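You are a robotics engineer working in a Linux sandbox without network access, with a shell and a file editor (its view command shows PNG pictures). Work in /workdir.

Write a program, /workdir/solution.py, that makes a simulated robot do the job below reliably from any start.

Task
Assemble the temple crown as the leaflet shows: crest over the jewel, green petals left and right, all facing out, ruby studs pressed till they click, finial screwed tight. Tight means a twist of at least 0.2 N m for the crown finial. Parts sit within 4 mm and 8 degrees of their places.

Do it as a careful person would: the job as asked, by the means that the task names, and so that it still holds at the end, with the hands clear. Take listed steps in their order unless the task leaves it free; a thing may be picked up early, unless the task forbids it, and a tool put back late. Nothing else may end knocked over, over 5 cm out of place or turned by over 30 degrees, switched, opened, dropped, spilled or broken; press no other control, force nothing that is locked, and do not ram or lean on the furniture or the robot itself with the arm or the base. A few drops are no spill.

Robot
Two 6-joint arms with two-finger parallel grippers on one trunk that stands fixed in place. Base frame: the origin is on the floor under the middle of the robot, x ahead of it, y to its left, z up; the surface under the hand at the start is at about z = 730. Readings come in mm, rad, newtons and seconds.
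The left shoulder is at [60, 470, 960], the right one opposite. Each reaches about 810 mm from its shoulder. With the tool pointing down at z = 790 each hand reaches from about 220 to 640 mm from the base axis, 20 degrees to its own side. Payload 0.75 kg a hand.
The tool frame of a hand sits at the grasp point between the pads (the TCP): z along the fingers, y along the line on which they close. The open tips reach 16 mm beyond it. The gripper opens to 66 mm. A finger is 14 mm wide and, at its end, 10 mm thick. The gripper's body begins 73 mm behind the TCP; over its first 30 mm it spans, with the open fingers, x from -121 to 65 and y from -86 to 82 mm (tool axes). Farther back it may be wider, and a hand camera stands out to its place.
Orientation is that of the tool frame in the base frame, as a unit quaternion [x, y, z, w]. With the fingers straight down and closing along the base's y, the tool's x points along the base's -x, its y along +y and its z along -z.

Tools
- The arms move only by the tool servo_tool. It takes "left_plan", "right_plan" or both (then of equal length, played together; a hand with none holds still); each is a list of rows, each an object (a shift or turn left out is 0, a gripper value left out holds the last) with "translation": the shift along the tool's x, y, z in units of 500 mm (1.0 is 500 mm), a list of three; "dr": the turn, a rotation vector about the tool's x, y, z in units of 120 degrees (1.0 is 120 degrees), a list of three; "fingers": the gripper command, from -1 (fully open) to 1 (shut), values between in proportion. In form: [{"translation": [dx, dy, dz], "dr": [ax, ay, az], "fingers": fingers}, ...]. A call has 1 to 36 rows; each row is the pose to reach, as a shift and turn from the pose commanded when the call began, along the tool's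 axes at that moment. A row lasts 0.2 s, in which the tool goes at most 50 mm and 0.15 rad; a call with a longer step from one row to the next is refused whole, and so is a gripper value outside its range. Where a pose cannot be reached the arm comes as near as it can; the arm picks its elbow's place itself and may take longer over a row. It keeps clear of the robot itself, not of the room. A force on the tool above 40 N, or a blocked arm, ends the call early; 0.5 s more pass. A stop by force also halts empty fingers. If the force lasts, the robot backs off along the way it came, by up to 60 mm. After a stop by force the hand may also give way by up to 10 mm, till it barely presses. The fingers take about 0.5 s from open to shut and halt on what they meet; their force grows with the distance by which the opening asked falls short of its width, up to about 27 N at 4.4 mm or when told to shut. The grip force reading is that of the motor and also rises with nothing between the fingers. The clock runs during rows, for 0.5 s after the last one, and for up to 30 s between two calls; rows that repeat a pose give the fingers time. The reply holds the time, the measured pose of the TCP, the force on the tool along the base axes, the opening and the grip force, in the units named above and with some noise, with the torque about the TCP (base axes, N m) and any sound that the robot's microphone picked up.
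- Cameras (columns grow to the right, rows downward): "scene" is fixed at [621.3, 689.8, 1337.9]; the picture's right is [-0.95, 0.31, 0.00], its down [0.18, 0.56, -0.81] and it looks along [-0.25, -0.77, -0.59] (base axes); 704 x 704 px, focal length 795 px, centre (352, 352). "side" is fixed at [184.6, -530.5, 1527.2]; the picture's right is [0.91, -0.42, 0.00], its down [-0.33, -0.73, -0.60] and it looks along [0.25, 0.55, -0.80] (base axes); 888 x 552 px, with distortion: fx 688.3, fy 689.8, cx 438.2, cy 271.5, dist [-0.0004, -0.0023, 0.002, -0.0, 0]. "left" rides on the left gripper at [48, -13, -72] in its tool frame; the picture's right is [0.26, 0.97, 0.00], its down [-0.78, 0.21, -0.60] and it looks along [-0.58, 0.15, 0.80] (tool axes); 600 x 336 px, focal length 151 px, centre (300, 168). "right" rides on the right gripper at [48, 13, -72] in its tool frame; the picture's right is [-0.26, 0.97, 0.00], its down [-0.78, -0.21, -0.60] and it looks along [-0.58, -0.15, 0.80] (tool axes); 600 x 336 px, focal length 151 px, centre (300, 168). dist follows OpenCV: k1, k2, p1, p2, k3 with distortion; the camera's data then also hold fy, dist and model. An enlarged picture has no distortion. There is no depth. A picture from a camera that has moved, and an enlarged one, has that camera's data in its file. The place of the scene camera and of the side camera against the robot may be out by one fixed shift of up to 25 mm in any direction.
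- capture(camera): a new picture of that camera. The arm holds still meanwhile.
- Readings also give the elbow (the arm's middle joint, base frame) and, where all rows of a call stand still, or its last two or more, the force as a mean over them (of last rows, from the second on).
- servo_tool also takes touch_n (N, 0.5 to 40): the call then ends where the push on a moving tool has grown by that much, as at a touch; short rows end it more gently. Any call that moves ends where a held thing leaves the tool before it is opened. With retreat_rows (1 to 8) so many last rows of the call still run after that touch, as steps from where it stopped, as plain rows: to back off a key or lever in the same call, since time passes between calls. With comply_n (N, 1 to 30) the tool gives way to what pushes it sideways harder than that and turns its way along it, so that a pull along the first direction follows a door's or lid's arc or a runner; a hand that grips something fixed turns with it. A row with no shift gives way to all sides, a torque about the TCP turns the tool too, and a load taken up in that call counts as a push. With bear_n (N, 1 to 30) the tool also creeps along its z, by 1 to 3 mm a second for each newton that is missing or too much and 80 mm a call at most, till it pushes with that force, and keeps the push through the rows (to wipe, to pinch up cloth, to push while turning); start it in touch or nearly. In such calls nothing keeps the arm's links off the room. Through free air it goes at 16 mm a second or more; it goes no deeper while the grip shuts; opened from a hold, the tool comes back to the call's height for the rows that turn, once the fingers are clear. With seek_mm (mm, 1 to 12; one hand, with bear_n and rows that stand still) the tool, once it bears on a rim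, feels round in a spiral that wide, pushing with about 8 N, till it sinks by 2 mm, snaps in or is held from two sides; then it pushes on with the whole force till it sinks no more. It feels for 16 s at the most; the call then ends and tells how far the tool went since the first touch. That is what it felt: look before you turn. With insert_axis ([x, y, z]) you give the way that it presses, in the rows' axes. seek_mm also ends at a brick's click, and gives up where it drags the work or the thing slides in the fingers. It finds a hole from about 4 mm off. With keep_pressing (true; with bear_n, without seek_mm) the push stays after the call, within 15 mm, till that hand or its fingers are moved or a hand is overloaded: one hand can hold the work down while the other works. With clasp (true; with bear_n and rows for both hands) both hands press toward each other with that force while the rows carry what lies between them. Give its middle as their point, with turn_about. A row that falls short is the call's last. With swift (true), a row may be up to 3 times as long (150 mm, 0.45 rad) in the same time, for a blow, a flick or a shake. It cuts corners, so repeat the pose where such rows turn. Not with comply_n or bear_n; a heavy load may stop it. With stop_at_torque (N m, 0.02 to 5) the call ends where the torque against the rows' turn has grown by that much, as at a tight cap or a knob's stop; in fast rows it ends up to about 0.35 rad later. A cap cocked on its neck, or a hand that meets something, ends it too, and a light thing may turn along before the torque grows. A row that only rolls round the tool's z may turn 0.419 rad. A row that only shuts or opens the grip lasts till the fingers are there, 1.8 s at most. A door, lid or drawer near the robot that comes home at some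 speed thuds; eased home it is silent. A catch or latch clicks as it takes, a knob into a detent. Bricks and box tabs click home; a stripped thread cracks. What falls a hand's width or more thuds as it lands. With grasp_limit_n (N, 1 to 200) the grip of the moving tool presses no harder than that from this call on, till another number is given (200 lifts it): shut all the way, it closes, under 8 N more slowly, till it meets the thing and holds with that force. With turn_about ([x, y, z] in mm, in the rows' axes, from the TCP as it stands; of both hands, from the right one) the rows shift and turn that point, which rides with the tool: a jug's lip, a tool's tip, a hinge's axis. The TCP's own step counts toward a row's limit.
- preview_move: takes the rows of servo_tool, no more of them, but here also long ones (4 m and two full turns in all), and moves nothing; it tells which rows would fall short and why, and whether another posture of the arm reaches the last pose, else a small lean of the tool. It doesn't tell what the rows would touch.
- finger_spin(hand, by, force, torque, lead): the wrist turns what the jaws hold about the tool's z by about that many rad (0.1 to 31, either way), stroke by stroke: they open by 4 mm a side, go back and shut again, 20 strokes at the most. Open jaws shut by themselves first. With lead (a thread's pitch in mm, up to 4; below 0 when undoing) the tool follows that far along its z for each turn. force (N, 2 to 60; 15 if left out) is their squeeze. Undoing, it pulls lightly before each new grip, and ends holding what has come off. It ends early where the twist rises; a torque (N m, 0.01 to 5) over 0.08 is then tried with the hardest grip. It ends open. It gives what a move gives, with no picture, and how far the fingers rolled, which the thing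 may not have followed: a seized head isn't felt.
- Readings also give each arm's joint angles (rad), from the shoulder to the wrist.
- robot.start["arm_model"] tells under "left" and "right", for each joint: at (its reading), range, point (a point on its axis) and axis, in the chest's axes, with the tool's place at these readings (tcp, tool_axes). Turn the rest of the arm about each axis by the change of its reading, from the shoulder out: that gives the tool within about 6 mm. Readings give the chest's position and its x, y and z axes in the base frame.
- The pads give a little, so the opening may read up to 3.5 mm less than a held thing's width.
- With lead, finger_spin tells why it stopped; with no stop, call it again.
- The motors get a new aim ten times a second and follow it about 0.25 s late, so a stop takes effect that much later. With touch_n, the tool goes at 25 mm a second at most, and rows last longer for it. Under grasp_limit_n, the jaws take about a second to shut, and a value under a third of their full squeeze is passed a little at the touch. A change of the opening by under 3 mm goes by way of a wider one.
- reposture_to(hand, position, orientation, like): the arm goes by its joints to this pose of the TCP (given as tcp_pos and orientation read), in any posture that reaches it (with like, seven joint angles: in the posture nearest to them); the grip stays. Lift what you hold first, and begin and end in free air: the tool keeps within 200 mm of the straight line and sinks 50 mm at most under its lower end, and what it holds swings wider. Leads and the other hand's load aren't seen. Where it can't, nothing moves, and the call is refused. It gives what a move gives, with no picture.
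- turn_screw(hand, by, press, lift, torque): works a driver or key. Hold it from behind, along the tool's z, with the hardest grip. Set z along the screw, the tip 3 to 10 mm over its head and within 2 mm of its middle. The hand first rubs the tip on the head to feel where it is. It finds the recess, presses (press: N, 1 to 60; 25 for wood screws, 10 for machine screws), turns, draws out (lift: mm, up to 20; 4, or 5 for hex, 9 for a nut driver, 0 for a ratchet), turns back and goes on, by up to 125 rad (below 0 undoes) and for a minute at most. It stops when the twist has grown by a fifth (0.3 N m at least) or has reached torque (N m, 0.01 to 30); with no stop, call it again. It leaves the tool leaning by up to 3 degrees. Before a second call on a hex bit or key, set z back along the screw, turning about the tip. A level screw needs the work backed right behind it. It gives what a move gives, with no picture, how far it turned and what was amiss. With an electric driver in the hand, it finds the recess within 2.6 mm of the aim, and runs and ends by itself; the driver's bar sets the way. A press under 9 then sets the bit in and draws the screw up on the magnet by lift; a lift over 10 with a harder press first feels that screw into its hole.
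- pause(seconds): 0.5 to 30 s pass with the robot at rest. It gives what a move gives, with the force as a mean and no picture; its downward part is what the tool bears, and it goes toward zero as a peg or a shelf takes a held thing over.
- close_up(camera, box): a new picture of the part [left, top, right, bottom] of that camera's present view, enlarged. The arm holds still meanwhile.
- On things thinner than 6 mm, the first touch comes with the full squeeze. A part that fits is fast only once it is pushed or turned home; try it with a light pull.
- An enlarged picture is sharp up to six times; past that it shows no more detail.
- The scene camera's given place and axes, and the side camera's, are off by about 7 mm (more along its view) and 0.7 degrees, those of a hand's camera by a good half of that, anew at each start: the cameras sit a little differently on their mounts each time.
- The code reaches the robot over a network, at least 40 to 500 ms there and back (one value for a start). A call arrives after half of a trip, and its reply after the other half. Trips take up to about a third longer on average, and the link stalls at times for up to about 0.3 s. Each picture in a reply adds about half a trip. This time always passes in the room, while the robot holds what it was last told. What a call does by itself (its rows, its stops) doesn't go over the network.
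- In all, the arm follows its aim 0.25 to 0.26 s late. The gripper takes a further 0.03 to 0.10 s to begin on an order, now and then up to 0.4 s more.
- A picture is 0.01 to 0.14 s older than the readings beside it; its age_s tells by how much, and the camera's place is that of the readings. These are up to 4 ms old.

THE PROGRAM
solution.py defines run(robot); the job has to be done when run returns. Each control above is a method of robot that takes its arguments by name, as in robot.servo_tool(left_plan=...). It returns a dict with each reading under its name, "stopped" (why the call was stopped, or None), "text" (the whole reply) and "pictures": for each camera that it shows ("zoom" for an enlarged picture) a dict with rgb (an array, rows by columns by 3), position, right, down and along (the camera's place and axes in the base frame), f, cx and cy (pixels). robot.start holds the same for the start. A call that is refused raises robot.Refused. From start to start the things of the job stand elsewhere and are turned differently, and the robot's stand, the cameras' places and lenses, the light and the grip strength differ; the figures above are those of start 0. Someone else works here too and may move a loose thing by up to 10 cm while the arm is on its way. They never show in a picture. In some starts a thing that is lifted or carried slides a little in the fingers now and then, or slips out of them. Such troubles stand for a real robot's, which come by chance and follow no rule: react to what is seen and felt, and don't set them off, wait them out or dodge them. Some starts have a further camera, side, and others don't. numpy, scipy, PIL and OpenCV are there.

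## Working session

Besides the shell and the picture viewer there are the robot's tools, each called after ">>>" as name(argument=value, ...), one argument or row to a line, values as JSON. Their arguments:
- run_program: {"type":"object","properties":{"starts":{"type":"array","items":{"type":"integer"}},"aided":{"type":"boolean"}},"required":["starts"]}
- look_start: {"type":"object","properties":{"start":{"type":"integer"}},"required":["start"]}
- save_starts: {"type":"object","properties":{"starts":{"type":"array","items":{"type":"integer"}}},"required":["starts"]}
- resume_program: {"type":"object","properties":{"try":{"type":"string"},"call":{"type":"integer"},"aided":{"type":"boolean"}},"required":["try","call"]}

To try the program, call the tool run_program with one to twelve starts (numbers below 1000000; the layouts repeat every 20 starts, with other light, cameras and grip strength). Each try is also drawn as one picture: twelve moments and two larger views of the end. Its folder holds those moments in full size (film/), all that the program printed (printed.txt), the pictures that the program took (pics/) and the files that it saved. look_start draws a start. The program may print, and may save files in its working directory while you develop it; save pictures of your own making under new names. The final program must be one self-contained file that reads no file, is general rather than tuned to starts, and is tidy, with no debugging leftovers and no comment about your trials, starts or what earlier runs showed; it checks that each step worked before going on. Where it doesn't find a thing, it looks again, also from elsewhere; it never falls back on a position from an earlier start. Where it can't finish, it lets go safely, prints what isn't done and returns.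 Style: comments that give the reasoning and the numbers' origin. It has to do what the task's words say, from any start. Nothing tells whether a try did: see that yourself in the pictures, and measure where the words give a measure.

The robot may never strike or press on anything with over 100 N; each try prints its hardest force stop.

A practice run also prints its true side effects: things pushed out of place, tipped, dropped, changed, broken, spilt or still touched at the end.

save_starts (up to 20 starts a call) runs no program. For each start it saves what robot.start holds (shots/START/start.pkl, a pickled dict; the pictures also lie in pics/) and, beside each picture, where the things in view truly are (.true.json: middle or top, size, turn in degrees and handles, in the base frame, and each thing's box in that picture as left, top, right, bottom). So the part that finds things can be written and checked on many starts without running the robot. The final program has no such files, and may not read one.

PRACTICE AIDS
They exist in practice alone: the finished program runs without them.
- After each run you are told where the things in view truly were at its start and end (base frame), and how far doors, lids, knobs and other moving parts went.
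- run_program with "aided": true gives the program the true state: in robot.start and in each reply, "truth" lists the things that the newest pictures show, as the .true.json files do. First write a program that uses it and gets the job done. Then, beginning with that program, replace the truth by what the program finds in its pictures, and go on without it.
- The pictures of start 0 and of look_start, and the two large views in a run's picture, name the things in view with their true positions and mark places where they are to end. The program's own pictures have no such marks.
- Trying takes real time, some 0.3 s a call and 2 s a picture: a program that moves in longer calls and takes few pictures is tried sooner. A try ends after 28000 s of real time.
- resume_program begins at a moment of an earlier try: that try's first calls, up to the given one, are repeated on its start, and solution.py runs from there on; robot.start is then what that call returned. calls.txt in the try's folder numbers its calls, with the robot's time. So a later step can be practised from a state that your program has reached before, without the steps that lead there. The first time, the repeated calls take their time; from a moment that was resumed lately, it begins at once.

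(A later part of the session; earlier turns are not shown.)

```bash
cd /workdir; cat src/l_handling.py src/m_carry.py
```

```text
# ---------------------------------------------------------------------------------------------
# Taking and putting
# ---------------------------------------------------------------------------------------------

# Offsets of the tries at a mouth, which takes a part from about 1.5 mm off; each group of tries
# follows a new measurement.
PECKS = [np.zeros((2, 3)), 1.7 * heading(np.array([0, 180, 90, 270]) * DEG),
         2.8 * heading(np.array([45, 225, 135, 315]) * DEG)]


class Handler(Surveyor):
    def take(self, arm, thing, index, turn):
        """Picks a thing up by the grip of this index, with the yaw `turn` among those that look the same."""
        kind = thing.kind
        hold, width = kind.grips[index], kind.widths[index]
        thing.place = thing.place.turned(kind.turns[turn])
        planned = thing.middle
        self.hover(arm, thing.T @ hold, 45, float(opening_for(width, TAKING)))
        self.take_bearings(arm, thing.middle)
        self.confirm(arm, thing)
        if norm(thing.middle - planned) > 12:
            raise Trouble(f"the {kind.name} has been moved")
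        top = apply(thing.T, thing.shape.points)[:, 2].max()
        arm.descend(thing.T @ hold, min(top - apply(thing.T @ hold, TIP)[2] + 10, 26), 3)
        self.confirm(arm, thing)
        T, place = thing.T @ hold, thing.place
        arm.reach(T, 1.0)
        arm.grip(0)
        # The pads give, so the opening reads up to 3.5 mm less than the width.
        if not max(width - 5, width / 3) < arm.width < width + 2:
            self.withdraw(arm)
            raise Trouble(f"the fingers didn't close on the {kind.name}")
        arm.gripped, thing.hold, thing.haunts, thing.fast = arm.width, hold, [place], False
        thing.place = Place(arm, small(gap(pose(), inv(arm.tool) @ T) * [1, 0, 1, 0, 1, 0]) @ inv(hold))
        if self.offering:
            self.offering.grip(float(opening_for(self.offering.width + 3, TAKING)))
        if not arm.lift(place.depth + 10, 4):
            self.let_go(arm, thing, place)
            raise Trouble(f"the {kind.name} is stuck")
        self.rise(arm)
        self.end_offer()
        self.check_hold(arm, thing)

    def check_hold(self, arm, thing):
        if arm.width < arm.gripped / 2:
            thing.place, thing.lost = Place(None, thing.T), True
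            raise Trouble(f"the {thing.kind.name} has slipped out of the fingers")

    def offer(self, arm, thing, q):
        """Holds the thing up for the other hand to take."""
        self.park(self.other(arm))
        self.travel(arm, q)
        self.check_hold(arm, thing)
        self.offering = arm

    def end_offer(self):
        """The hand on top leaves first."""
        if self.offering:
            self.park(self.other(self.offering))
            giver, self.offering = self.offering, None
            self.park(giver)

    def access_as_held(self, arm, thing, place):
        """Where the real grip doesn't serve, the planned one stands in if they differ as a measurement errs."""
        real = inv(thing.place.seat)
        change = gap(thing.hold, real)
        for hold in (real, thing.hold):
            access = Access([arm], self.relief(), thing.kind.held(hold, arm.width + 2), place, PUTTING)
            if np.isfinite(access.cost[0, 0]) or norm(change[:3]) > 4 or norm(change[3:]) > 7 * DEG:
                break
        return access

    def line_up(self, arm, thing, place, roll=None):
        """Holds the thing just over its place and measures both; returns the place in the yaw to use.
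        roll: the angle that the last joint is to have, for a round thing."""
        for _ in range(3):
            access = self.access_as_held(arm, thing, place)
            if np.isinf(access.cost[0, 0]):
                break
            turn = access.turn[0, 0]
            if roll is not None:
                turn = np.abs(arm.joints_for(place.T @ thing.kind.turns @ inv(thing.place.seat))[:, 5] - roll).argmin()
            turned_place = place.turned(thing.kind.turns[turn])
            planned = turned_place.T @ inv(thing.place.seat)
            self.hover(arm, planned, place.depth + 35)
            self.check_hold(arm, thing)
            thing.haunts = [turned_place]
            self.take_bearings(arm, place.T[:3, 3])
            arm.descend(planned, place.depth + 15, 3)
            self.check_hold(arm, thing)
            at = apply(thing.T, thing.shape.low[2] * Z)
            views = [self.look_close(arm, at, thing.shape.radius + 30)] + self.watchers(at, 70, [thing])
            self.note(views, thing)
            if place.on is not None:
                self.measure_crown(views)
            self.measure_in_hand(arm, thing, views)
            change = gap(planned, turned_place.T @ inv(thing.place.seat))
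            if norm(change[:3]) < 6 and norm(change[3:]) < 8 * DEG:
                return turned_place
            self.rise(arm)
        raise Trouble(f"the {thing.kind.name} sits askew in the fingers")

    def sink(self, arm, seat, tip, height, stride):
        """Lowers the tool until the tip is so high over its seat; False if it is held up on the way."""
        for _ in range(60):
            left = arm.miss(seat, tip)[2] - height
            if left < 0.3:
                return True
            if arm.push > CONTACT:
                break
            arm.glide(shifted(arm.tool_at(arm.goal), -np.clip(left + 0.5, 2, stride) * Z), 3)
        return False

    def enter(self, arm, seat, tip, depth):
        """Feels the tip into a mouth that is so high over its seat."""
        arm.descend(seat, depth + 1.8, 0.6, tip)
        # On the mouth's chamfer it takes a few N more to make the arm give way sideways.
        if not self.sink(arm, seat, tip, depth - 4, 2.5):
            arm.bear(6, tip)
            self.mark("nudge", arm, seat, tip, 5)
        return arm.miss(seat, tip)[2] < depth - 3 or snapped(arm.heard)

    def insert(self, arm, thing, place):
        """Gets the thing started in its place; returns that, the tool's pose there and the thing's tip."""
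        for offsets in PECKS:
            turned_place = self.line_up(arm, thing, place)
            seat, tip = turned_place.T @ inv(thing.place.seat), apply(thing.place.seat, thing.shape.low[2] * Z)
            for offset in offsets:
                if not place.depth or self.enter(arm, shifted(seat, offset), tip, place.depth):
                    return turned_place, seat, tip
                arm.relax()
                arm.lift(12, 5)
                self.check_hold(arm, thing)
            self.rise(arm)
        raise Trouble(f"the {thing.kind.name} doesn't go in")

    def put(self, arm, thing, place):
        arm.heard.clear()
        place, seat, tip = self.insert(arm, thing, place)
        if not place.depth:
            arm.descend(seat, 3, 1.5, tip)
        for force in (3, 6, 9, 12):
            self.sink(arm, seat, tip, 1, 12)
            arm.bear(force, tip)
            self.mark("press", arm, seat, tip, force)
            if arm.miss(seat, tip)[2] < 3.5 and arm.push > CONTACT - 1.5 or snapped(arm.heard):
                break
        else:
            raise Trouble(f"the {thing.kind.name} doesn't go down to its seat")
        if thing.kind is STUD and place.on is not None:
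            self.snap(arm, tip)
        self.let_go(arm, thing, place)
        thing.fast = snapped(arm.heard)

    def snap(self, arm, point):
        """Presses harder and harder until a stud is heard to snap in; most do at under 10 N."""
        for force in (7, 12, 17, 22):
            if not snapped(arm.heard):
                arm.bear(force, point)

    def press_home(self, stud):
        """Presses a stud that stands in its hole down with the shut fingertips."""
        pusher = Kind("fingertips", STUD.shape, across(STUD.shape.high[2], 0.0, 0), 36)
        access = Access(self.arms, self.relief(stud), pusher, stud.place, 0)
        i, index = np.unravel_index(access.cost.argmin(), access.cost.shape)
        if np.isinf(access.cost[i, index]):
            raise Trouble("no hand can press on the ruby stud")
        arm, hold = self.arms[i], pusher.turns[access.turn[i, index]] @ pusher.grips[index]
        self.hover(arm, stud.T @ hold, 45, 20)
        self.take_bearings(arm, stud.middle)
        self.confirm(arm, stud)
        arm.grip(0)
        arm.descend(stud.T @ hold, 7, 0.8)
        arm.heard.clear()
        self.sink(arm, stud.T @ hold, TIP, -3, 2.5)
        self.snap(arm, TIP)
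        stud.fast = snapped(arm.heard)
        self.mark("pushed", arm, stud.T @ hold, TIP, stud.fast)
        arm.relax()
        arm.lift(20, 5)
        self.rise(arm, 25)
        if not stud.fast:
            raise Trouble("the ruby stud doesn't click")

    def let_go(self, arm, thing, place):
        arm.relax()
        thing.place, thing.haunts = place, []
        self.withdraw(arm)

    def withdraw(self, arm):
        arm.grip(float(opening_for(arm.width + 2, LEAVING)))
        arm.lift(20, 5)
        self.rise(arm, 25)


def snapped(sounds):
    """Whether a stud is fast after these sounds: it snaps in, and pops out."""
    return [sound for sound in sounds if sound in ("snap", "click", "pop")][-1:] in (["snap"], ["click"])
# ---------------------------------------------------------------------------------------------
# Ways from here to there.  Where no one grip serves at both ends, the part is put down on the
# way and taken anew; one that is upside down or lies on its side is handed from hand to hand.
# ---------------------------------------------------------------------------------------------

STOP_COST, OFFER_COST = 6.0, 14.0  # on the scale of Access, where a tight squeeze costs 8


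class Carrier(Handler):
    def vacant(self, place, but):
        return all(other is but or other.lost or norm(other.T[:2, 3] - place.T[:2, 3]) > 8
                   or abs(other.T[2, 3] - place.T[2, 3]) > 25 for other in self.things)

    def stops(self, thing):
        """The places where this thing can wait, upright."""
        if thing.kind in LEAVES:
            places = PETAL_RACKS + [CREST_RACK]
            if len(self.crown()) < 8:  # later the wide tier is in the way
                places += [Place(self.base, slot(degrees), 15) for degrees in range(0, 360, 45)]
            return [place.turned(pose(R=rz(yaw))) for place in places if self.vacant(place, thing) for yaw in (0, np.pi)]
        if thing.kind is STUD:
            return [place for place in STUD_RACKS if self.vacant(place, thing)]
        return [Place(None, pose(spot)) for spot in self.free_spots(thing)]

    def free_spots(self, thing):
        """Spots on the mat with room for the thing and the fingers, all round the crown."""
        spots = grid((MAT[0] + 25, MAT[1] - 25), (-300, 300), 10.0).reshape(-1, 3)
        room = int(max(thing.shape.high[:2]) + 22)
        spots = spots[self.relief(thing).rise(pose(spots), np.zeros((1, 3)), [room])[0] <= 0]
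        chosen = []
        for spot in sorted(spots, key=lambda spot: norm(spot - self.base.T[:3, 3])):
            if len(chosen) < 14 and all(norm(spot - other) > 45 for other in chosen):
                chosen.append(spot)
        return chosen

    def set_down(self, arm, thing):
        """Frees the hand: at a stop if its grip serves at one, else onto the mat just as the thing is held."""
        R = thing.T[:3, :3]
        level = [Place(None, pose(spot - (thing.shape.points @ R[2]).min() * Z, rz(yaw * DEG) @ R), lean=np.pi / 2)
                 for spot in self.free_spots(thing) for yaw in range(0, 360, 60)]
        for places in (self.stops(thing), level):
            costs = [self.access_as_held(arm, thing, place).cost[0, 0] + self.rng.uniform(0, 2) for place in places]
            if np.isfinite(costs).any():
                self.put(arm, thing, places[np.argmin(costs)])
                thing.lost = places is level  # it may topple
                return
        raise Trouble(f"there is no place to put the {thing.kind.name} down")

    def onward(self, thing, target):
        """(access, cost from there on) for the target and for each stop on the way to it."""
        relief = self.relief(thing)
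        goal = Access(self.arms, relief, thing.kind, target, PUTTING)
        stops = [Access(self.arms, relief, thing.kind, place, TAKING) for place in self.stops(thing)]
        ways = [(goal, 0.0)]
        for _ in range(2):
            ways = ways[:1] + [(stop, STOP_COST + min(best_carry(stop, access)[0] + cost for access, cost in ways))
                               for stop in stops]
        return ways

    def offer_for(self, thing, source, ways):
        """The best way of holding the thing up for the other hand: cost, arm's and grip's index, joints."""
        kind, best = thing.kind, (np.inf,)
        middle = (self.arms[0].root[:3, 3] + self.arms[1].root[:3, 3]) / 2
        spots = pose(middle + box((220, 300), (-80, 0, 80), (40, 100)))
        T = (spots[:, None] @ pose(R=rz(np.arange(0, 360, 15) * DEG))).reshape(-1, 4, 4)
        for flat in np.argsort(source.cost, axis=None)[:12]:
            i, index = np.unravel_index(flat, source.cost.shape)
            giver, width = self.arms[i], kind.widths[index]
            q = giver.joints_for(T @ kind.grips[index])
            passage = Passage(giver, self.relief(thing), width, [])
            room = np.where(passage.grade(q) == len(Passage.ASIDE), slack(q), -1)
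            for k in np.argsort(-room)[:3]:
                cost = source.cost[i, index] + OFFER_COST + 3 * ramp(room[k], 0.5, 0)
                if room[k] > 0.05 and cost < best[0]:
                    relief = self.relief(thing, more=[solid[1:] for solid in giver.solids(q[k], width)])
                    taking = Access(self.arms, relief, kind, Place(None, T[k]), TAKING)
                    taking.cost[i] = np.inf
                    cost += min(best_carry(taking, access)[0] + rest for access, rest in ways)
                    best = min(best, (cost, i, index, q[k]), key=lambda way: way[0])
        return best

    def source(self, thing):
        more = [solid[1:] for solid in self.offering.solids(self.offering.q, self.offering.width)] if self.offering else []
        return Access(self.arms, self.relief(thing, more=more), thing.kind, thing.place, TAKING)

    def next_leg(self, things, target, whim):
        """The cheapest start toward the target for any of these things, which are alike:
        thing, arm, grip's index, yaw's index, and the place to put it or the joints to offer it at.
        whim: how much chance adds to the costs, so that what has failed is tried in another way."""
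        sources, legs = [self.source(thing) for thing in things], []
        for source in sources:
            source.cost += self.rng.uniform(0, whim, source.cost.shape)

        def consider(thing, source, ways):
            for access, rest in ways:
                cost, i, index = best_carry(source, access)
                legs.append((cost + rest, thing, self.arms[i], index, source.turn[i, index], access.place))

        for thing, source in zip(things, sources):
            consider(thing, source, [(Access(self.arms, self.relief(thing), thing.kind, target, PUTTING), 0)])
        if min(leg[0] for leg in legs) > STOP_COST:
            for thing, source in zip(things, sources):
                ways = self.onward(thing, target)
                consider(thing, source, ways)
                if min(leg[0] for leg in legs) > OFFER_COST + 6 and not self.offering:
                    cost, *way = self.offer_for(thing, source, ways)
                    if way:
                        legs.append((cost, thing, self.arms[way[0]], way[1], source.turn[way[0], way[1]], way[2]))
        best = min(legs, key=lambda leg: leg[0])
        if np.isinf(best[0]):
            raise Trouble(f"no hand can get the {things[0].kind.name} to its place")
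        self.chosen(best)
        return best[1:]

    def fetch(self, things, target, whim):
        """Returns an arm and the one of these things that it holds by a grip that serves at the target."""
        for _ in range(5):
            thing, arm, index, turn, end = self.next_leg(things, target, whim)
            self.take(arm, thing, index, turn)
            if end is target:
                return arm, thing
            if isinstance(end, Place):
                self.put(arm, thing, end)
            else:
                self.offer(arm, thing, end)
            things = [thing]
        raise Trouble(f"the {things[0].kind.name} gets no nearer to its place")
```

```bash
cd /workdir; cat src/n_screw.py src/o_job.py src/k_survey.py
```

```text
# ---------------------------------------------------------------------------------------------
# The finial.  Only the last joint turns it: then the rest of the arm stands still, and the base,
# which slides at 3 N, isn't dragged about.
# ---------------------------------------------------------------------------------------------

FINIAL_SEAT, THREAD_START, PITCH = 164.0, 6.3, 1.0  # over the mat, over the seat, and mm a turn
STROKE = 2.5  # the joint goes this far to either side (rad)
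ADVANCE = PITCH * STROKE / np.pi  # mm a stroke
# Twists as read, in N m.  The joint's friction reads 0.06 and comes on top of the 0.2 that is asked
# for; while the thread runs, the reading stays under 0.2.
SEATED, TIGHT = 0.22, 0.27
UPRIGHT = np.argmin(FINIAL.grips[:, 2, 2])  # the index of the grip for turning
ROOM_TO_TURN = FINIAL.widths[UPRIGHT] + 10  # the fingers' opening while they go back


def twist(arm):
    return arm.read("moment")[2]


class Screwer(Carrier):
    def start_thread(self, arm, finial, place):
        """Sets the finial on the spindle's end, and gives it most of a turn before it lets go."""
        for _ in range(4):
            turned_place = self.line_up(arm, finial, place, -STROKE)
            # The fingers touch only near their tips, which mustn't get under the collar.
            if not 2.5 < apply(inv(finial.place.seat), TIP)[2] < 10:
                raise Trouble("the finial sits badly in the fingers")
            seat, tip = turned_place.T @ inv(finial.place.seat), finial.place.seat[:3, 3]
            arm.descend(seat, THREAD_START + 2.5, 0.6, tip)
            self.sink(arm, seat, tip, THREAD_START - 1.5, 2.5)
            arm.bear(2, tip)
            # On the spindle's rim it stands only 2 mm higher, which the readings can't tell; but it stands aside.
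            views = [self.look_close(arm, finial.middle, 50)] + self.watchers(finial.middle - 20 * Z, 70, [finial])
            self.note(views, finial)
            self.measure_crown(views)
            self.measure_in_hand(arm, finial, views)
            self.mark("thread", arm, place.T @ inv(finial.place.seat), finial.place.seat[:3, 3], 0)
            if norm((finial.T - place.T)[:2, 3]) < 1.8:
                finial.place, finial.haunts = turned_place.turned(pose((THREAD_START - ADVANCE) * Z)), []
                self.stroke(arm, THREAD_START)
                return
            arm.relax()
            arm.lift(12, 5)
            self.rise(arm)
        raise Trouble("the finial doesn't go onto the spindle")

    def turn_on(self, arm, angle):
        """Turns the finial on by this angle; returns the twist."""
        if not arm.roll(arm.goal[5] + angle) or abs(arm.width - FINIAL.widths[UPRIGHT]) > 3.5:
            raise Trouble("the finial doesn't turn with the fingers")
        self.mark_twist("roll", arm, TIP)
        return twist(arm)

    def tighten(self, arm):
        """Turns on in small steps until the twist grows no more; True if it is tight then.

        The fingers slip at about 0.3 N m, so the thread is safe.  A few N of push keep the base from
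        turning along; more would use up the fingers' friction."""
        arm.bear(5, TIP)
        twists = []
        while len(twists) < 25 and arm.goal[5] < STROKE + 0.5:
            twists.append(self.turn_on(arm, 0.04))
            if len(twists) >= 10 and np.mean(twists[-5:]) < np.mean(twists[-10:-5]) + 0.01:
                break
        self.mark_twist(f"tightened {np.round(twists, 2).tolist()}", arm, TIP)
        return len(twists) >= 5 and np.mean(twists[-5:]) > TIGHT

    def stroke(self, arm, height):
        """Turns a finial that stands so high over its seat to the stroke's end, and opens; True if it comes tight."""
        near = height < ADVANCE + 0.8  # the pictures give the height to about half a mm
        try:
            while arm.goal[5] < STROKE - 0.01:
                twisted = self.turn_on(arm, min(0.2 if near else 0.85, STROKE - arm.goal[5]))
                if twisted > (SEATED if near else TIGHT) and self.turn_on(arm, 0.04) > SEATED:
                    return self.tighten(arm)
            return False
        finally:
            arm.roll(arm.q[5])
            arm.relax()
            arm.grip(ROOM_TO_TURN)

    def measure_height(self, arm, finial, place):
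        """Finds how far over its seat the finial stands on the spindle, with the fingers open."""
        at = finial.middle
        views = [self.look_close(arm, at - 15 * Z, 65)] + self.watchers(at - 40 * Z, 90, [finial])
        self.note(views, finial)
        self.measure_crown(views)
        poses = shifted(place.T, np.outer(np.arange(-1, 9.0), Z))
        fit = self.seek([finial], views, poses, 1.0, lambda T: belief([0.5, 0.5, 2], 0.5))
        if fit.sought > 20 and fit.share < SOME_FIT:
            finial.lost = True
            raise Trouble("the finial has come off the spindle")
        finial.move(fit.T)
        return finial.T[2, 3] - FINIAL_SEAT

    def screw_down(self, finial, place):
        """Turns a finial that has caught on the thread, stroke by stroke, until it is tight on its seat."""
        def grip_poses():
            return pose(finial.T[:3, 3]) @ FINIAL.turns @ FINIAL.grips[UPRIGHT]

        def grip_pose():
            return min(grip_poses(), key=lambda T: abs(arm.joints_for(T)[5] + STROKE))

        arm = next((arm for arm in self.arms if norm(arm.miss(grip_poses()[0], TIP)) < 10), None)
        if arm is None:
            arm = max(self.arms, key=lambda arm: slack(arm.joints_for(grip_poses())).max())
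            self.hover(arm, grip_pose(), 55, ROOM_TO_TURN)
            self.take_bearings(arm, finial.middle)
            arm.descend(grip_pose(), 20, 2)
        tight = False
        for _ in range(int(THREAD_START / ADVANCE) + 6):
            if not tight:
                arm.roll(-STROKE)
            height = self.measure_height(arm, finial, place)
            self.mark_twist(f"height {height:.1f}", arm, TIP)
            if tight:
                break
            arm.reach(grip_pose(), 0.6)
            arm.grip(0)
            arm.bear(2, TIP)
            tight = self.stroke(arm, height)
        arm.lift(20, 5)
        self.rise(arm, 25)
        finial.fast = tight and height < 2
        if not finial.fast:
            raise Trouble("the finial doesn't come tight on its seat")
# ---------------------------------------------------------------------------------------------
# The job
# ---------------------------------------------------------------------------------------------

ATTEMPTS = 6


class Job(Screwer):
    def __init__(self, robot):
        super().__init__(robot)
        self.steps = []
        self.mounted = {}  # the thing in each of the leaflet's places

    def leaflet(self):
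        """The leaflet's steps in their order, as (kind, place); the jewel is under the slot at 180 degrees."""
        def in_slots(kind, *angles):
            return [(kind, Place(self.base, slot(degrees), 15)) for degrees in angles]

        def on_spindle(kind, height, **more):
            return [(kind, Place(self.base, pose(height * Z), SPINDLE_TOP - height, **more))]

        wide = next(thing for thing in self.things if thing.kind is WIDE_TIER)
        return (in_slots(CREST, 180) + in_slots(RED_PETAL, 45, 135, 315, 225) + in_slots(GREEN_PETAL, 90, 270)
                + on_spindle(WIDE_TIER, BASE_TOP) + [(STUD, Place(wide, pose(hole), 7)) for hole in STUD_HOLES]
                + on_spindle(ROUND_TIER, 92) + on_spindle(RING, 124) + on_spindle(SMALL_TIER, 137)
                + on_spindle(FINIAL, FINIAL_SEAT, lean=3 * DEG) + in_slots(HALO, 0))

    def free_hands(self):
        """Takes the hands up from wherever a step broke off, and puts down what they hold."""
        for arm in sorted(self.arms, key=lambda arm: arm is self.offering):
            if not self.parked(arm):
                if arm.push > CONTACT:
                    arm.relax()
                self.rise(arm)
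        self.end_offer()
        for arm in self.arms:
            for thing in self.held_by(arm):
                self.check_hold(arm, thing)
                self.set_down(arm, thing)

    def try_to_mount(self, kind, place, whim):
        spare = [thing for thing in self.things if thing.kind is kind and thing not in self.mounted.values()]
        thing = next((thing for thing in spare if thing.place.origin is place), None)
        if thing is None:
            arm, thing = self.fetch(spare, place, whim)
            if kind is FINIAL:
                self.start_thread(arm, thing, place)
            else:
                self.put(arm, thing, place)
                self.inspect(arm, thing)
        if kind is FINIAL and not thing.fast:
            self.screw_down(thing, place)
        if kind is STUD and not thing.fast:
            self.press_home(thing)
        self.mounted[place] = thing

    def mount(self, kind, place):
        for attempt in range(ATTEMPTS):
            try:
                if attempt:
                    self.free_hands()
                self.survey()
                return self.try_to_mount(kind, place, 3.0 * attempt)
            except Trouble as trouble:
                print(f"Trouble with the {kind.name}: {trouble}.")
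        raise Trouble(f"the {kind.name} isn't on after {ATTEMPTS} attempts")

    def check_crown(self):
        """Looks the whole crown over; what isn't in its place any more no longer counts as mounted."""
        views = self.views_around(self.base.T[:3, 3] + 90 * Z, 125, self.crown())
        self.measure_crown(views)
        for place, thing in list(self.mounted.items()):
            seen = self.seen_in_place(thing, views)
            if not seen and seen is not None:
                self.look_again(thing)
            if thing.lost:
                del self.mounted[place]

    def assemble(self):
        self.calibrate()
        self.take_stock()
        self.steps = self.leaflet()
        for _ in range(2):
            for kind, place in self.steps:
                if place not in self.mounted:
                    self.mount(kind, place)
                    self.step_done(kind)
            self.check_crown()
            if len(self.mounted) == len(self.steps):
                return
        raise Trouble("a part has come out of its place again")

    def leave(self):
        """Lets go of everything and takes the hands away."""
        for action in (self.free_hands, self.free_hands, lambda: [self.park(arm) for arm in self.arms]):
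            try:
                action()
            except Trouble as trouble:
                print(f"Trouble in leaving: {trouble}.")


def run(robot):
    job = None
    try:
        job = Job(robot)
        job.assemble()
        print("The crown is assembled.")
    except (Trouble, robot.Refused) as trouble:
        undone = [kind.name for kind, place in job.steps if place not in job.mounted] if job and job.steps else ["all"]
        print(f"Not finished: {trouble}.  Still to be put on: {', '.join(undone)}.")
    if job:
        job.leave()
# ---------------------------------------------------------------------------------------------
# Finding things whose places aren't known
# ---------------------------------------------------------------------------------------------

GROUND_STEP = 2.5
GROUND = grid((MAT[0] - 4, MAT[1] + 24), (-400, 600), GROUND_STEP)  # from the table's edges to the leaflet
BEYOND_MAT = np.maximum(np.maximum(MAT[0] - GROUND[..., 0], GROUND[..., 0] - MAT[1]), np.abs(GROUND[..., 1]) - MAT[3])
GROUND[BEYOND_MAT > 6] += TABLE * Z
# A part may lean on the tray's edge, or on a rack.
TILTS = np.array([np.eye(3)] + [rot(heading(yaw * DEG) * tilt * DEG) for yaw in range(0, 360, 45) for tilt in range(8, 41, 8)])


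def strangeness(view):
    """For each point of the ground, how deep (mm) it lies in a patch that hasn't the ground's colour."""
    shown, tints = view.shows(GROUND.reshape(-1, 3)).reshape(BEYOND_MAT.shape), view.tints(GROUND)
    strange = np.zeros(shown.shape, bool)
    # Gold and silver differ from the wood's tint by 0.4 and more, and from the mat's by 0.6.
    for ground, enough in ((shown & (BEYOND_MAT < -2), 0.35), (shown & (BEYOND_MAT > 2), 0.25)):
        if ground.any():
            strange |= ground & (np.linalg.norm(tints - np.median(tints[ground], axis=0), axis=-1) > enough)
    return GROUND_STEP * cv2.distanceTransform(strange.astype(np.uint8), cv2.DIST_L2, 3)


def resting_poses(kind, relief, spots, highest):
    """How a part can rest with its middle over these spots: tilted so that the middle comes lowest."""
    points = kind.shape.points - kind.shape.points.mean(0)
    corners = points[ConvexHull(points).vertices]
    corners, poses = corners[::len(corners) // 120 + 1], []
    for R in kind.stances:
        T = pose(spots, R)
        rise = relief.rise(T, corners, [0])[0]
        foot = -(corners @ R[2]).min()
        uneven = rise - foot > relief.under(T, corners).min(1) + 1
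        if uneven.any() and abs(R[2, 2]) > 0.9:
            tilted = pose(spots[uneven, None], TILTS @ R)
            rises = relief.rise(tilted.reshape(-1, 4, 4), corners, [0])[0].reshape(-1, len(TILTS))
            T[uneven], rise[uneven] = tilted[np.arange(len(rises)), rises.argmin(1)], rises.min(1)
        poses.append(shifted(T, np.outer(rise, Z))[rise < foot + highest])
    return np.vstack(poses) @ pose(-kind.shape.points.mean(0))


def paint(kind, T, views):
    """The colour of the face of a part at the pose T: "red", "green", or None if it is plain or out of sight."""
    P = apply(T, FACES[kind])
    for view in views:
        if unit(view.eye - P[0]) @ T[:3, 0] < -0.3 and view.sees(P).all():
            # The log of red over green is 0 to 0.5 on silver and gold, over 1 on red and under -0.7 on green.
            red = np.median(view.tints(P[None])[0, :, 0])
            if not -0.5 < red < 0.8:
                return "red" if red > 0 else "green"


class Surveyor(Finder):
    def take_stock(self):
        """Notes what stands in the racks, tells the petals apart, and finds which way each face looks."""
        leaves = [Thing(RED_PETAL, place) for place in PETAL_RACKS] + [Thing(CREST, CREST_RACK)]
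        self.things += leaves + [Thing(HALO, HALO_STAND)] + [Thing(STUD, place) for place in STUD_RACKS]
        unread = leaves + [self.base]
        for _ in range(25):
            at = unread[0].middle * [1, 1, 0] + 35 * Z
            arm = self.nearer_arm(at)
            self.look_from_above(arm, at, 250, (35, 65))
            view = self.look_close(arm, at, 110)
            for thing in list(unread):
                for turn in pose(R=rz(np.arange(0, 360, 45 if thing is self.base else 180) * DEG)):
                    shown = view.shows(apply(thing.T @ turn, FACES[thing.kind]), [thing]).all()
                    colour = shown and paint(thing.kind, thing.T @ turn, [view])
                    if colour and thing in unread:
                        unread.remove(thing)
                        thing.place = thing.place.turned(turn)
                        if thing.kind is RED_PETAL and colour == "green":
                            thing.kind = GREEN_PETAL
            if not unread:
                self.things += [Thing(kind, None) for kind in (WIDE_TIER,) + BEADS + (FINIAL,)]
                return
        raise Trouble(f"the face of the {unread[0].kind.name} isn't to be seen")

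    def missing(self):
        return [thing for thing in self.things if thing.lost]

    def identify(self, views, spot, reach=45):
        """Tells which of the missing things, if any, lies near this spot, and notes its pose."""
        relief, edges, found = self.relief(), Edges(views, spot + 15 * Z, 3.0), []
        spots = spot * [1, 1, 0] + grid((-reach, reach + 1), (-reach, reach + 1), 3.0).reshape(-1, 3)
        for thing in {thing.kind: thing for thing in self.missing()}.values():
            poses = resting_poses(thing.kind, relief, spots, spot[2] + 45)
            upright = poses[:, 2, 2] > 0.5
            found += [(edges.locate(thing.shape.outline, these, at_rest), thing)
                      for these in (poses[upright], poses[~upright]) if len(these)]
        self.note_found(views, spot, found)
        fit, thing = max(found, key=lambda pair: (pair[0].share - 0.3) * np.sqrt(pair[0].hits))
        if fit.share > GOOD_FIT and fit.hits > 60:
            thing.place, thing.lost = Place(None, fit.T), False
            if thing.kind in FACES:  # a leaf's outline is the same on both sides; the plain one is its back
                front = thing.place.turned(HALF_TURN) if fit.T[2, 0] > 0 else thing.place
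                thing.place = front if paint(thing.kind, front.T, views) else front.turned(HALF_TURN)
            return thing

    def survey(self):
        """Looks over the table from above, and closely at each strange patch, until nothing is missing."""
        if self.base.lost:
            self.find_base()
        for thing in self.missing():
            self.look_again(thing)
        for turn, y in enumerate((290, 30, -250) * 4):
            if turn % 6 == 3 and any(thing.place for thing in self.missing()):  # it may have dropped onto the crown
                top = self.base.T[:3, 3] + 45 * Z
                self.identify(self.views_around(top, 90), top, 66)
            if not self.missing():
                return
            at = np.array([60.0, y, 0])
            arm = self.nearer_arm(at)
            self.look_from_above(arm, at, 330, (0, 25))
            overview = self.look(arm, at, 1.5)
            fresh = np.linalg.norm(GROUND - at, axis=-1) < 260
            for _ in range(8):
                depth = strangeness(overview) * fresh
                self.note_overview(overview, depth)
                if not self.missing() or depth.max() < 4.5:
                    break
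                spot = GROUND[np.unravel_index(depth.argmax(), depth.shape)]
                thing = self.identify(self.views_around(spot + 15 * Z, 70), spot)
                if thing:
                    overview.solids.append((thing, thing.shape, thing.T))
                fresh &= np.linalg.norm(GROUND - spot, axis=-1) > (10 if thing else 25)
        if self.missing():
            raise Trouble(f"the {self.missing()[0].kind.name} is nowhere to be seen")

    def find_base(self):
        """Looks for the base up to 10 cm from where it was."""
        base = self.base
        views = self.views_around(base.T[:3, 3] + 40 * Z, 190, self.crown())
        fit = self.seek(self.crown(), views, around(base.T, 112, 20, 4.0), 4.0, lambda T: ON_THE_MAT)
        if fit.share < SOME_FIT:
            raise Trouble("the base is nowhere to be seen")
        base.move(fit.T)
        base.lost = False

    def look_again(self, thing):
        """Looks from other sides for a thing in the rack or on the crown where it was, or may have dropped."""
        for place in [place for place in [thing.place] + thing.haunts if place and place.depth]:
            thing.place = place
            thing.lost = not self.is_there(thing, self.views_around(thing.middle, thing.shape.radius + 35, [thing]))
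            if not thing.lost:
                return

    def inspect(self, arm, thing):
        """Checks that a thing which was just put down is in its place."""
        views = [self.look_close(arm, thing.middle, thing.shape.radius + 35)]
        if not self.is_there(thing, views + self.watchers(thing.middle, thing.shape.radius + 35, [thing])):
            self.look_again(thing)
        if thing.lost:
            raise Trouble(f"the {thing.kind.name} hasn't stayed in its place")

    def views_around(self, at, radius, but=()):
        """Close-ups of a region from the hand camera, upright and slanting, and from the fixed cameras."""
        arm, views = self.nearer_arm(at), []
        for slant in ((0, 30), (35, 60)):
            self.look_from_above(arm, at, 220, slant)
            views.append(self.look_close(arm, at, radius))
        return views + self.watchers(at, radius, but)
```

```bash
cd /workdir; cat dev/x10.py; cat dev/sh.sh; ls runs | tail -30; ls runs/021_start31 | grep ck_; source dev/sh.sh; show 021_start31 960 1030 | cut -c1-220 | head -90
```

```text
@guarded
def run(robot):
    robot=begin(robot)
    J=Carrier(robot)
    J.things+=[Thing(k,p) for k,p in zip([RED_PETAL,RED_PETAL,GREEN_PETAL,RED_PETAL,RED_PETAL,GREEN_PETAL],PETAL_RACKS)]
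    J.things+=[Thing(CREST,CREST_RACK),Thing(HALO,HALO_STAND)]+[Thing(STUD,p) for p in STUD_RACKS]
    J.calibrate(); P('calibrated',list(J.cameras),time.process_time())
    loose=[Thing(k,Place(None,pose())) for k in (WIDE_TIER,ROUND_TIER,RING,SMALL_TIER,FINIAL)]
    for t in loose: t.lost=True
    J.things+=loose; checkpoint(J)
    tr={t['name']:t for t in robot.start['truth']}; o=np.array(tr['gold crest']['centre'])-[100,-160,46] if 'gold crest' in tr else 0
    try: J.survey()
    except Trouble as e: P('TROUBLE',e)
    for t in loose:
        x=tr.get(t.kind.name); P('RES',t.kind.name,t.lost,t.middle,'tilt',round(np.arccos(t.T[2,2])/DEG),*(['err',t.middle+o-x['centre'],x['tilt']] if x else []))
    P('cpu',time.process_time()); checkpoint(J)
    vs=[]
    for at in ([-15,-220,38],[100,-160,45],[-62,0,18]):
        for k in range(2):
            at=np.array(at,float); A=J.arms[1]; J.look_from_above(A,at,250,(30,60)); vs.append(slim(J.look_close(A,at,100)))
    dump(vs,'jewels.pkl')
show () 
{ 
    awk -v a=$2 -v b=$3 '{split($1,x,"["); n=x[2]+0; if(n>=a&&n<=b) print}' runs/$1/log.txt | cut -c1-170
}
016_start14
016_start19
016_start41
016_start54
017_start1
018_start1
019_start1
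019_start10
019_start14
019_start17
019_start3
019_start8
020_start0
020_start1
020_start10
020_start14
020_start5
020_start8
021_start22
021_start23
021_start24
021_start26
021_start27
021_start29
021_start31
021_start32
021_start33
021_start36
021_start37
021_start38
ck_1242.pkl
ck_1281.pkl
ck_162.pkl
ck_233.pkl
ck_271.pkl
ck_307.pkl
ck_342.pkl
ck_379.pkl
ck_418.pkl
ck_466.pkl
ck_523.pkl
ck_560.pkl
ck_600.pkl
ck_635.pkl
ck_670.pkl
ck_713.pkl
ck_756.pkl
ck_803.pkl
ck_842.pkl
[960 1738]   grip 0 w 24.6 f 20.8 moved [-0.3  0.6  0.4]
[962 1742]    roll q6 -1.696 tip [0.2 0.1 7.8] w 24.6 F [3.1, -4.7, 9.3] M [0.06, 0.09, 0.07]
[963 1744]    roll q6 -0.843 tip [ 0.3 -0.1  7.6] w 24.6 F [1.5, -1.7, 6.3] M [-0.11, 0.05, 0.09]
[964 1746]    roll q6 0.005 tip [ 0.1 -0.1  7.4] w 24.6 F [1.4, -2.9, 6.4] M [-0.06, 0.03, 0.05]
[965 1748]    roll q6 0.857 tip [-0.1 -0.2  7.1] w 24.6 F [0.6, -0.4, 5.2] M [-0.05, 0.04, 0.05]
[966 1750]    roll q6 1.703 tip [-0.2 -0.1  7. ] w 24.6 F [-0.6, 0.7, 5.8] M [-0.12, -0.03, 0.08]
[967 1752]    roll q6 2.490 tip [-0.2  0.   6.9] w 24.6 F [0.4, 0.4, 5.5] M [-0.09, 0.02, 0.13]
[970 1756]   grip 36 w 36.0 f 0.0 moved [ 0.4 -0.6  0. ]
[974 1766]   fit base 2 v 3009 0.73 [0.  0.4 0.1] [-0.  -0.1 -0.1]
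[974 1766]   fit wide tier 2 v 1292 0.77 [-0.1  0.   0.1] [ 0.   0.  -0.1]
[974 1766]   fit finial 2 v 236 0.64 [-0.   0.1 -0.8] [-0.1  0.2  0. ]
[974 1766]    height 1.6 q6 -2.498 tip [0.2 0.1 7.2] w 36.0 F [-0.5, 1.3, -1.3] M [0.03, 0.05, -0.07]
[974 1766]   descend [ 0.5  0.1 -0.7] -> [ 0.5  0.1 -0.7] in 0 turn [-0.1 -0.1 -2.2]
[975 1780]   grip 0 w 24.6 f 20.5 moved [-0.1 -0.8  0.9]
[977 1782]    roll q6 -2.306 tip [-0.1 -0.6  7.9] w 24.6 F [0.9, -2.0, 7.0] M [0.03, 0.05, 0.06]
[978 1783]    roll q6 -2.108 tip [-0.1 -0.6  7.9] w 24.6 F [-0.1, 0.5, 6.8] M [-0.06, 0.02, 0.06]
[979 1784]    roll q6 -1.908 tip [-0.2 -0.5  7.8] w 24.6 F [-0.8, 0.9, 5.8] M [-0.08, -0.06, 0.07]
[980 1786]    roll q6 -1.706 tip [-0.2 -0.5  7.8] w 24.6 F [-0.5, 0.5, 5.8] M [-0.08, 0.03, 0.08]
[981 1787]    roll q6 -1.504 tip [-0.2 -0.5  7.8] w 24.6 F [0.4, 0.8, 6.4] M [-0.02, 0.01, 0.05]
[982 1788]    roll q6 -1.307 tip [-0.2 -0.4  7.7] w 24.6 F [-0.4, 0.6, 5.9] M [-0.12, 0.02, 0.07]
[983 1789]    roll q6 -1.105 tip [-0.2 -0.4  7.7] w 24.6 F [-1.4, 1.7, 4.3] M [-0.15, -0.03, 0.07]
[984 1790]    roll q6 -0.907 tip [-0.3 -0.3  7.7] w 24.6 F [-0.6, 0.8, 3.0] M [-0.17, -0.04, 0.08]
[985 1792]    roll q6 -0.710 tip [-0.3 -0.3  7.6] w 24.6 F [-1.2, 2.1, 4.3] M [-0.14, -0.02, 0.11]
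[986 1793]    roll q6 -0.508 tip [-0.3 -0.2  7.6] w 24.6 F [-0.8, 2.1, 3.7] M [-0.02, 0.1, 0.07]
[987 1794]    roll q6 -0.306 tip [-0.4 -0.2  7.6] w 24.6 F [-1.3, 2.8, 4.6] M [-0.13, -0.01, 0.04]
[988 1795]    roll q6 -0.105 tip [-0.2 -0.2  7.5] w 24.6 F [0.9, -0.4, 6.7] M [-0.07, 0.06, 0.09]
[989 1796]    roll q6 0.092 tip [-0.1  0.   7.7] w 24.6 F [0.9, 0.5, 5.4] M [-0.03, 0.04, 0.1]
[990 1798]    roll q6 0.299 tip [-0.2  0.   7.6] w 24.6 F [0.7, -0.8, 5.7] M [0.0, 0.1, 0.05]
[991 1799]    roll q6 0.495 tip [-0.2  0.   7.6] w 24.6 F [-0.6, 0.9, 5.0] M [-0.08, 0.01, 0.06]
[992 1800]    roll q6 0.691 tip [-0.2  0.1  7.6] w 24.6 F [0.8, -0.1, 4.9] M [-0.04, -0.02, 0.09]
[993 1801]    roll q6 0.895 tip [-0.2  0.1  7.6] w 24.6 F [0.4, -0.2, 4.1] M [-0.02, -0.03, 0.09]
[994 1802]    roll q6 1.089 tip [-0.1  0.1  7.5] w 24.6 F [-2.0, 3.4, 2.6] M [-0.2, -0.12, 0.12]
[995 1804]    roll q6 1.294 tip [-0.1  0.1  7.5] w 24.6 F [-2.9, 3.2, 3.7] M [-0.11, -0.07, 0.08]
[996 1805]    roll q6 1.493 tip [-0.1  0.2  7.4] w 24.6 F [-0.3, 0.2, 5.2] M [-0.14, -0.07, 0.07]
[997 1806]    roll q6 1.694 tip [-0.1  0.2  7.4] w 24.6 F [-0.8, 3.2, 2.2] M [-0.12, -0.05, 0.06]
[998 1807]    roll q6 1.896 tip [-0.1  0.1  7.4] w 24.6 F [-0.3, -1.7, 6.3] M [-0.03, 0.02, 0.08]
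[999 1808]    roll q6 2.093 tip [-0.1  0.1  7.3] w 24.6 F [-2.9, 4.1, 3.3] M [-0.17, -0.07, 0.05]
[1000 1810]    roll q6 2.295 tip [-0.1  0.1  7.3] w 24.6 F [1.1, -0.9, 6.6] M [0.02, 0.04, 0.11]
[1001 1811]    roll q6 2.490 tip [-0.1  0.1  7.2] w 24.6 F [-0.2, -1.6, 5.6] M [0.01, 0.08, 0.04]
[1004 1815]   grip 36 w 35.6 f 0.1 moved [ 0.1 -0.1  0.1]
[1008 1824]   fit base 2 v 3020 0.74 [-0.1  0.4 -0.1] [ 0.   0.  -0.1]
[1008 1824]   fit wide tier 2 v 1322 0.79 [-0.1  0.   0. ] [-0.  0. -0.]
[1008 1824]   fit finial 2 v 245 0.66 [ 0.  -0.  -0.7] [-0.  -0.2  0. ]
[1008 1824]    height 0.8 q6 -2.497 tip [-0.1 -0.5  7.8] w 35.6 F [-0.3, 0.5, -0.3] M [-0.02, 0.04, -0.06]
[1008 1824]   descend [ 0.2 -0.3  0.6] -> [ 0.2 -0.3  0.6] in 0 turn [-0.1 -0.  -2.3]
[1009 1838]   grip 0 w 24.8 f 21.3 moved [-0.1 -0.5  0.2]
[1011 1840]    roll q6 -2.310 tip [-0.2 -1.   7.9] w 24.8 F [-0.2, 0.5, 6.2] M [-0.09, 0.03, 0.04]
[1012 1841]    roll q6 -2.106 tip [-0.3 -0.9  7.8] w 24.8 F [-0.7, 1.0, 4.3] M [-0.06, -0.03, 0.09]
[1013 1842]    roll q6 -1.905 tip [-0.5 -0.9  7.8] w 24.8 F [-0.7, 1.0, 6.1] M [-0.09, -0.01, 0.06]
[1014 1843]    roll q6 -1.704 tip [-0.5 -0.8  7.8] w 24.8 F [0.3, 1.1, 5.9] M [-0.07, -0.07, 0.07]
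[1015 1844]    roll q6 -1.507 tip [-0.5 -0.7  7.7] w 24.8 F [-3.3, 4.5, 3.2] M [-0.12, -0.04, 0.08]
[1016 1846]    roll q6 -1.310 tip [-0.6 -0.7  7.7] w 24.8 F [0.6, 0.0, 6.0] M [-0.05, 0.03, 0.05]
[1017 1847]    roll q6 -1.109 tip [-0.7 -0.6  7.6] w 24.8 F [0.1, 0.5, 6.2] M [-0.09, 0.04, 0.1]
[1018 1848]    roll q6 -0.903 tip [-0.7 -0.5  7.6] w 24.8 F [-2.9, 5.3, 4.1] M [-0.15, -0.05, 0.04]
[1019 1849]    roll q6 -0.711 tip [-0.7 -0.4  7.6] w 24.8 F [-2.4, 2.2, 4.4] M [-0.08, 0.0, 0.11]
[1020 1851]    roll q6 -0.504 tip [-0.7 -0.   7.5] w 24.8 F [-2.8, 3.5, 3.8] M [-0.12, -0.02, 0.13]
[1021 1852]    roll q6 -0.312 tip [-0.6 -0.1  7.4] w 24.8 F [-2.2, 1.6, 4.6] M [0.0, 0.05, 0.16]
[1022 1853]    roll q6 -0.117 tip [-0.5 -0.   7.3] w 24.5 F [-1.1, 2.3, 4.7] M [-0.07, -0.04, 0.18]
[1023 1854]    roll q6 0.082 tip [-0.3  0.   7. ] w 24.5 F [-1.4, 2.8, 4.9] M [-0.04, -0.01, 0.19]
[1024 1855]    roll q6 0.284 tip [-0.6  0.4  6.9] w 24.5 F [-3.5, 5.2, 3.7] M [-0.08, -0.01, 0.17]
[1025 1857]    roll q6 0.490 tip [-0.5  1.1  6.1] w 24.4 F [-3.1, 5.6, 3.4] M [-0.03, 0.01, 0.18]
[1026 1858]    roll q6 0.687 tip [-0.2 -0.4  5.4] w 24.8 F [2.8, -5.4, 8.4] M [0.06, 0.02, 0.19]
[1027 1859]    roll q6 0.894 tip [-0.2  0.9  5.2] w 24.7 F [1.1, -2.5, 4.5] M [0.07, 0.03, 0.11]
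[1028 1860]    roll q6 1.089 tip [0.  0.8 4.8] w 24.3 F [2.4, -2.2, 5.8] M [0.02, 0.03, 0.22]
[1029 1862]    roll q6 1.290 tip [0.5 1.4 4.4] w 24.6 F [-0.3, 3.6, 2.0] M [0.01, 0.02, 0.17]
[1030 1863]    roll q6 1.491 tip [0.4 1.2 4. ] w 24.8 F [0.6, 0.2, 1.8] M [-0.05, -0.12, 0.22]
```

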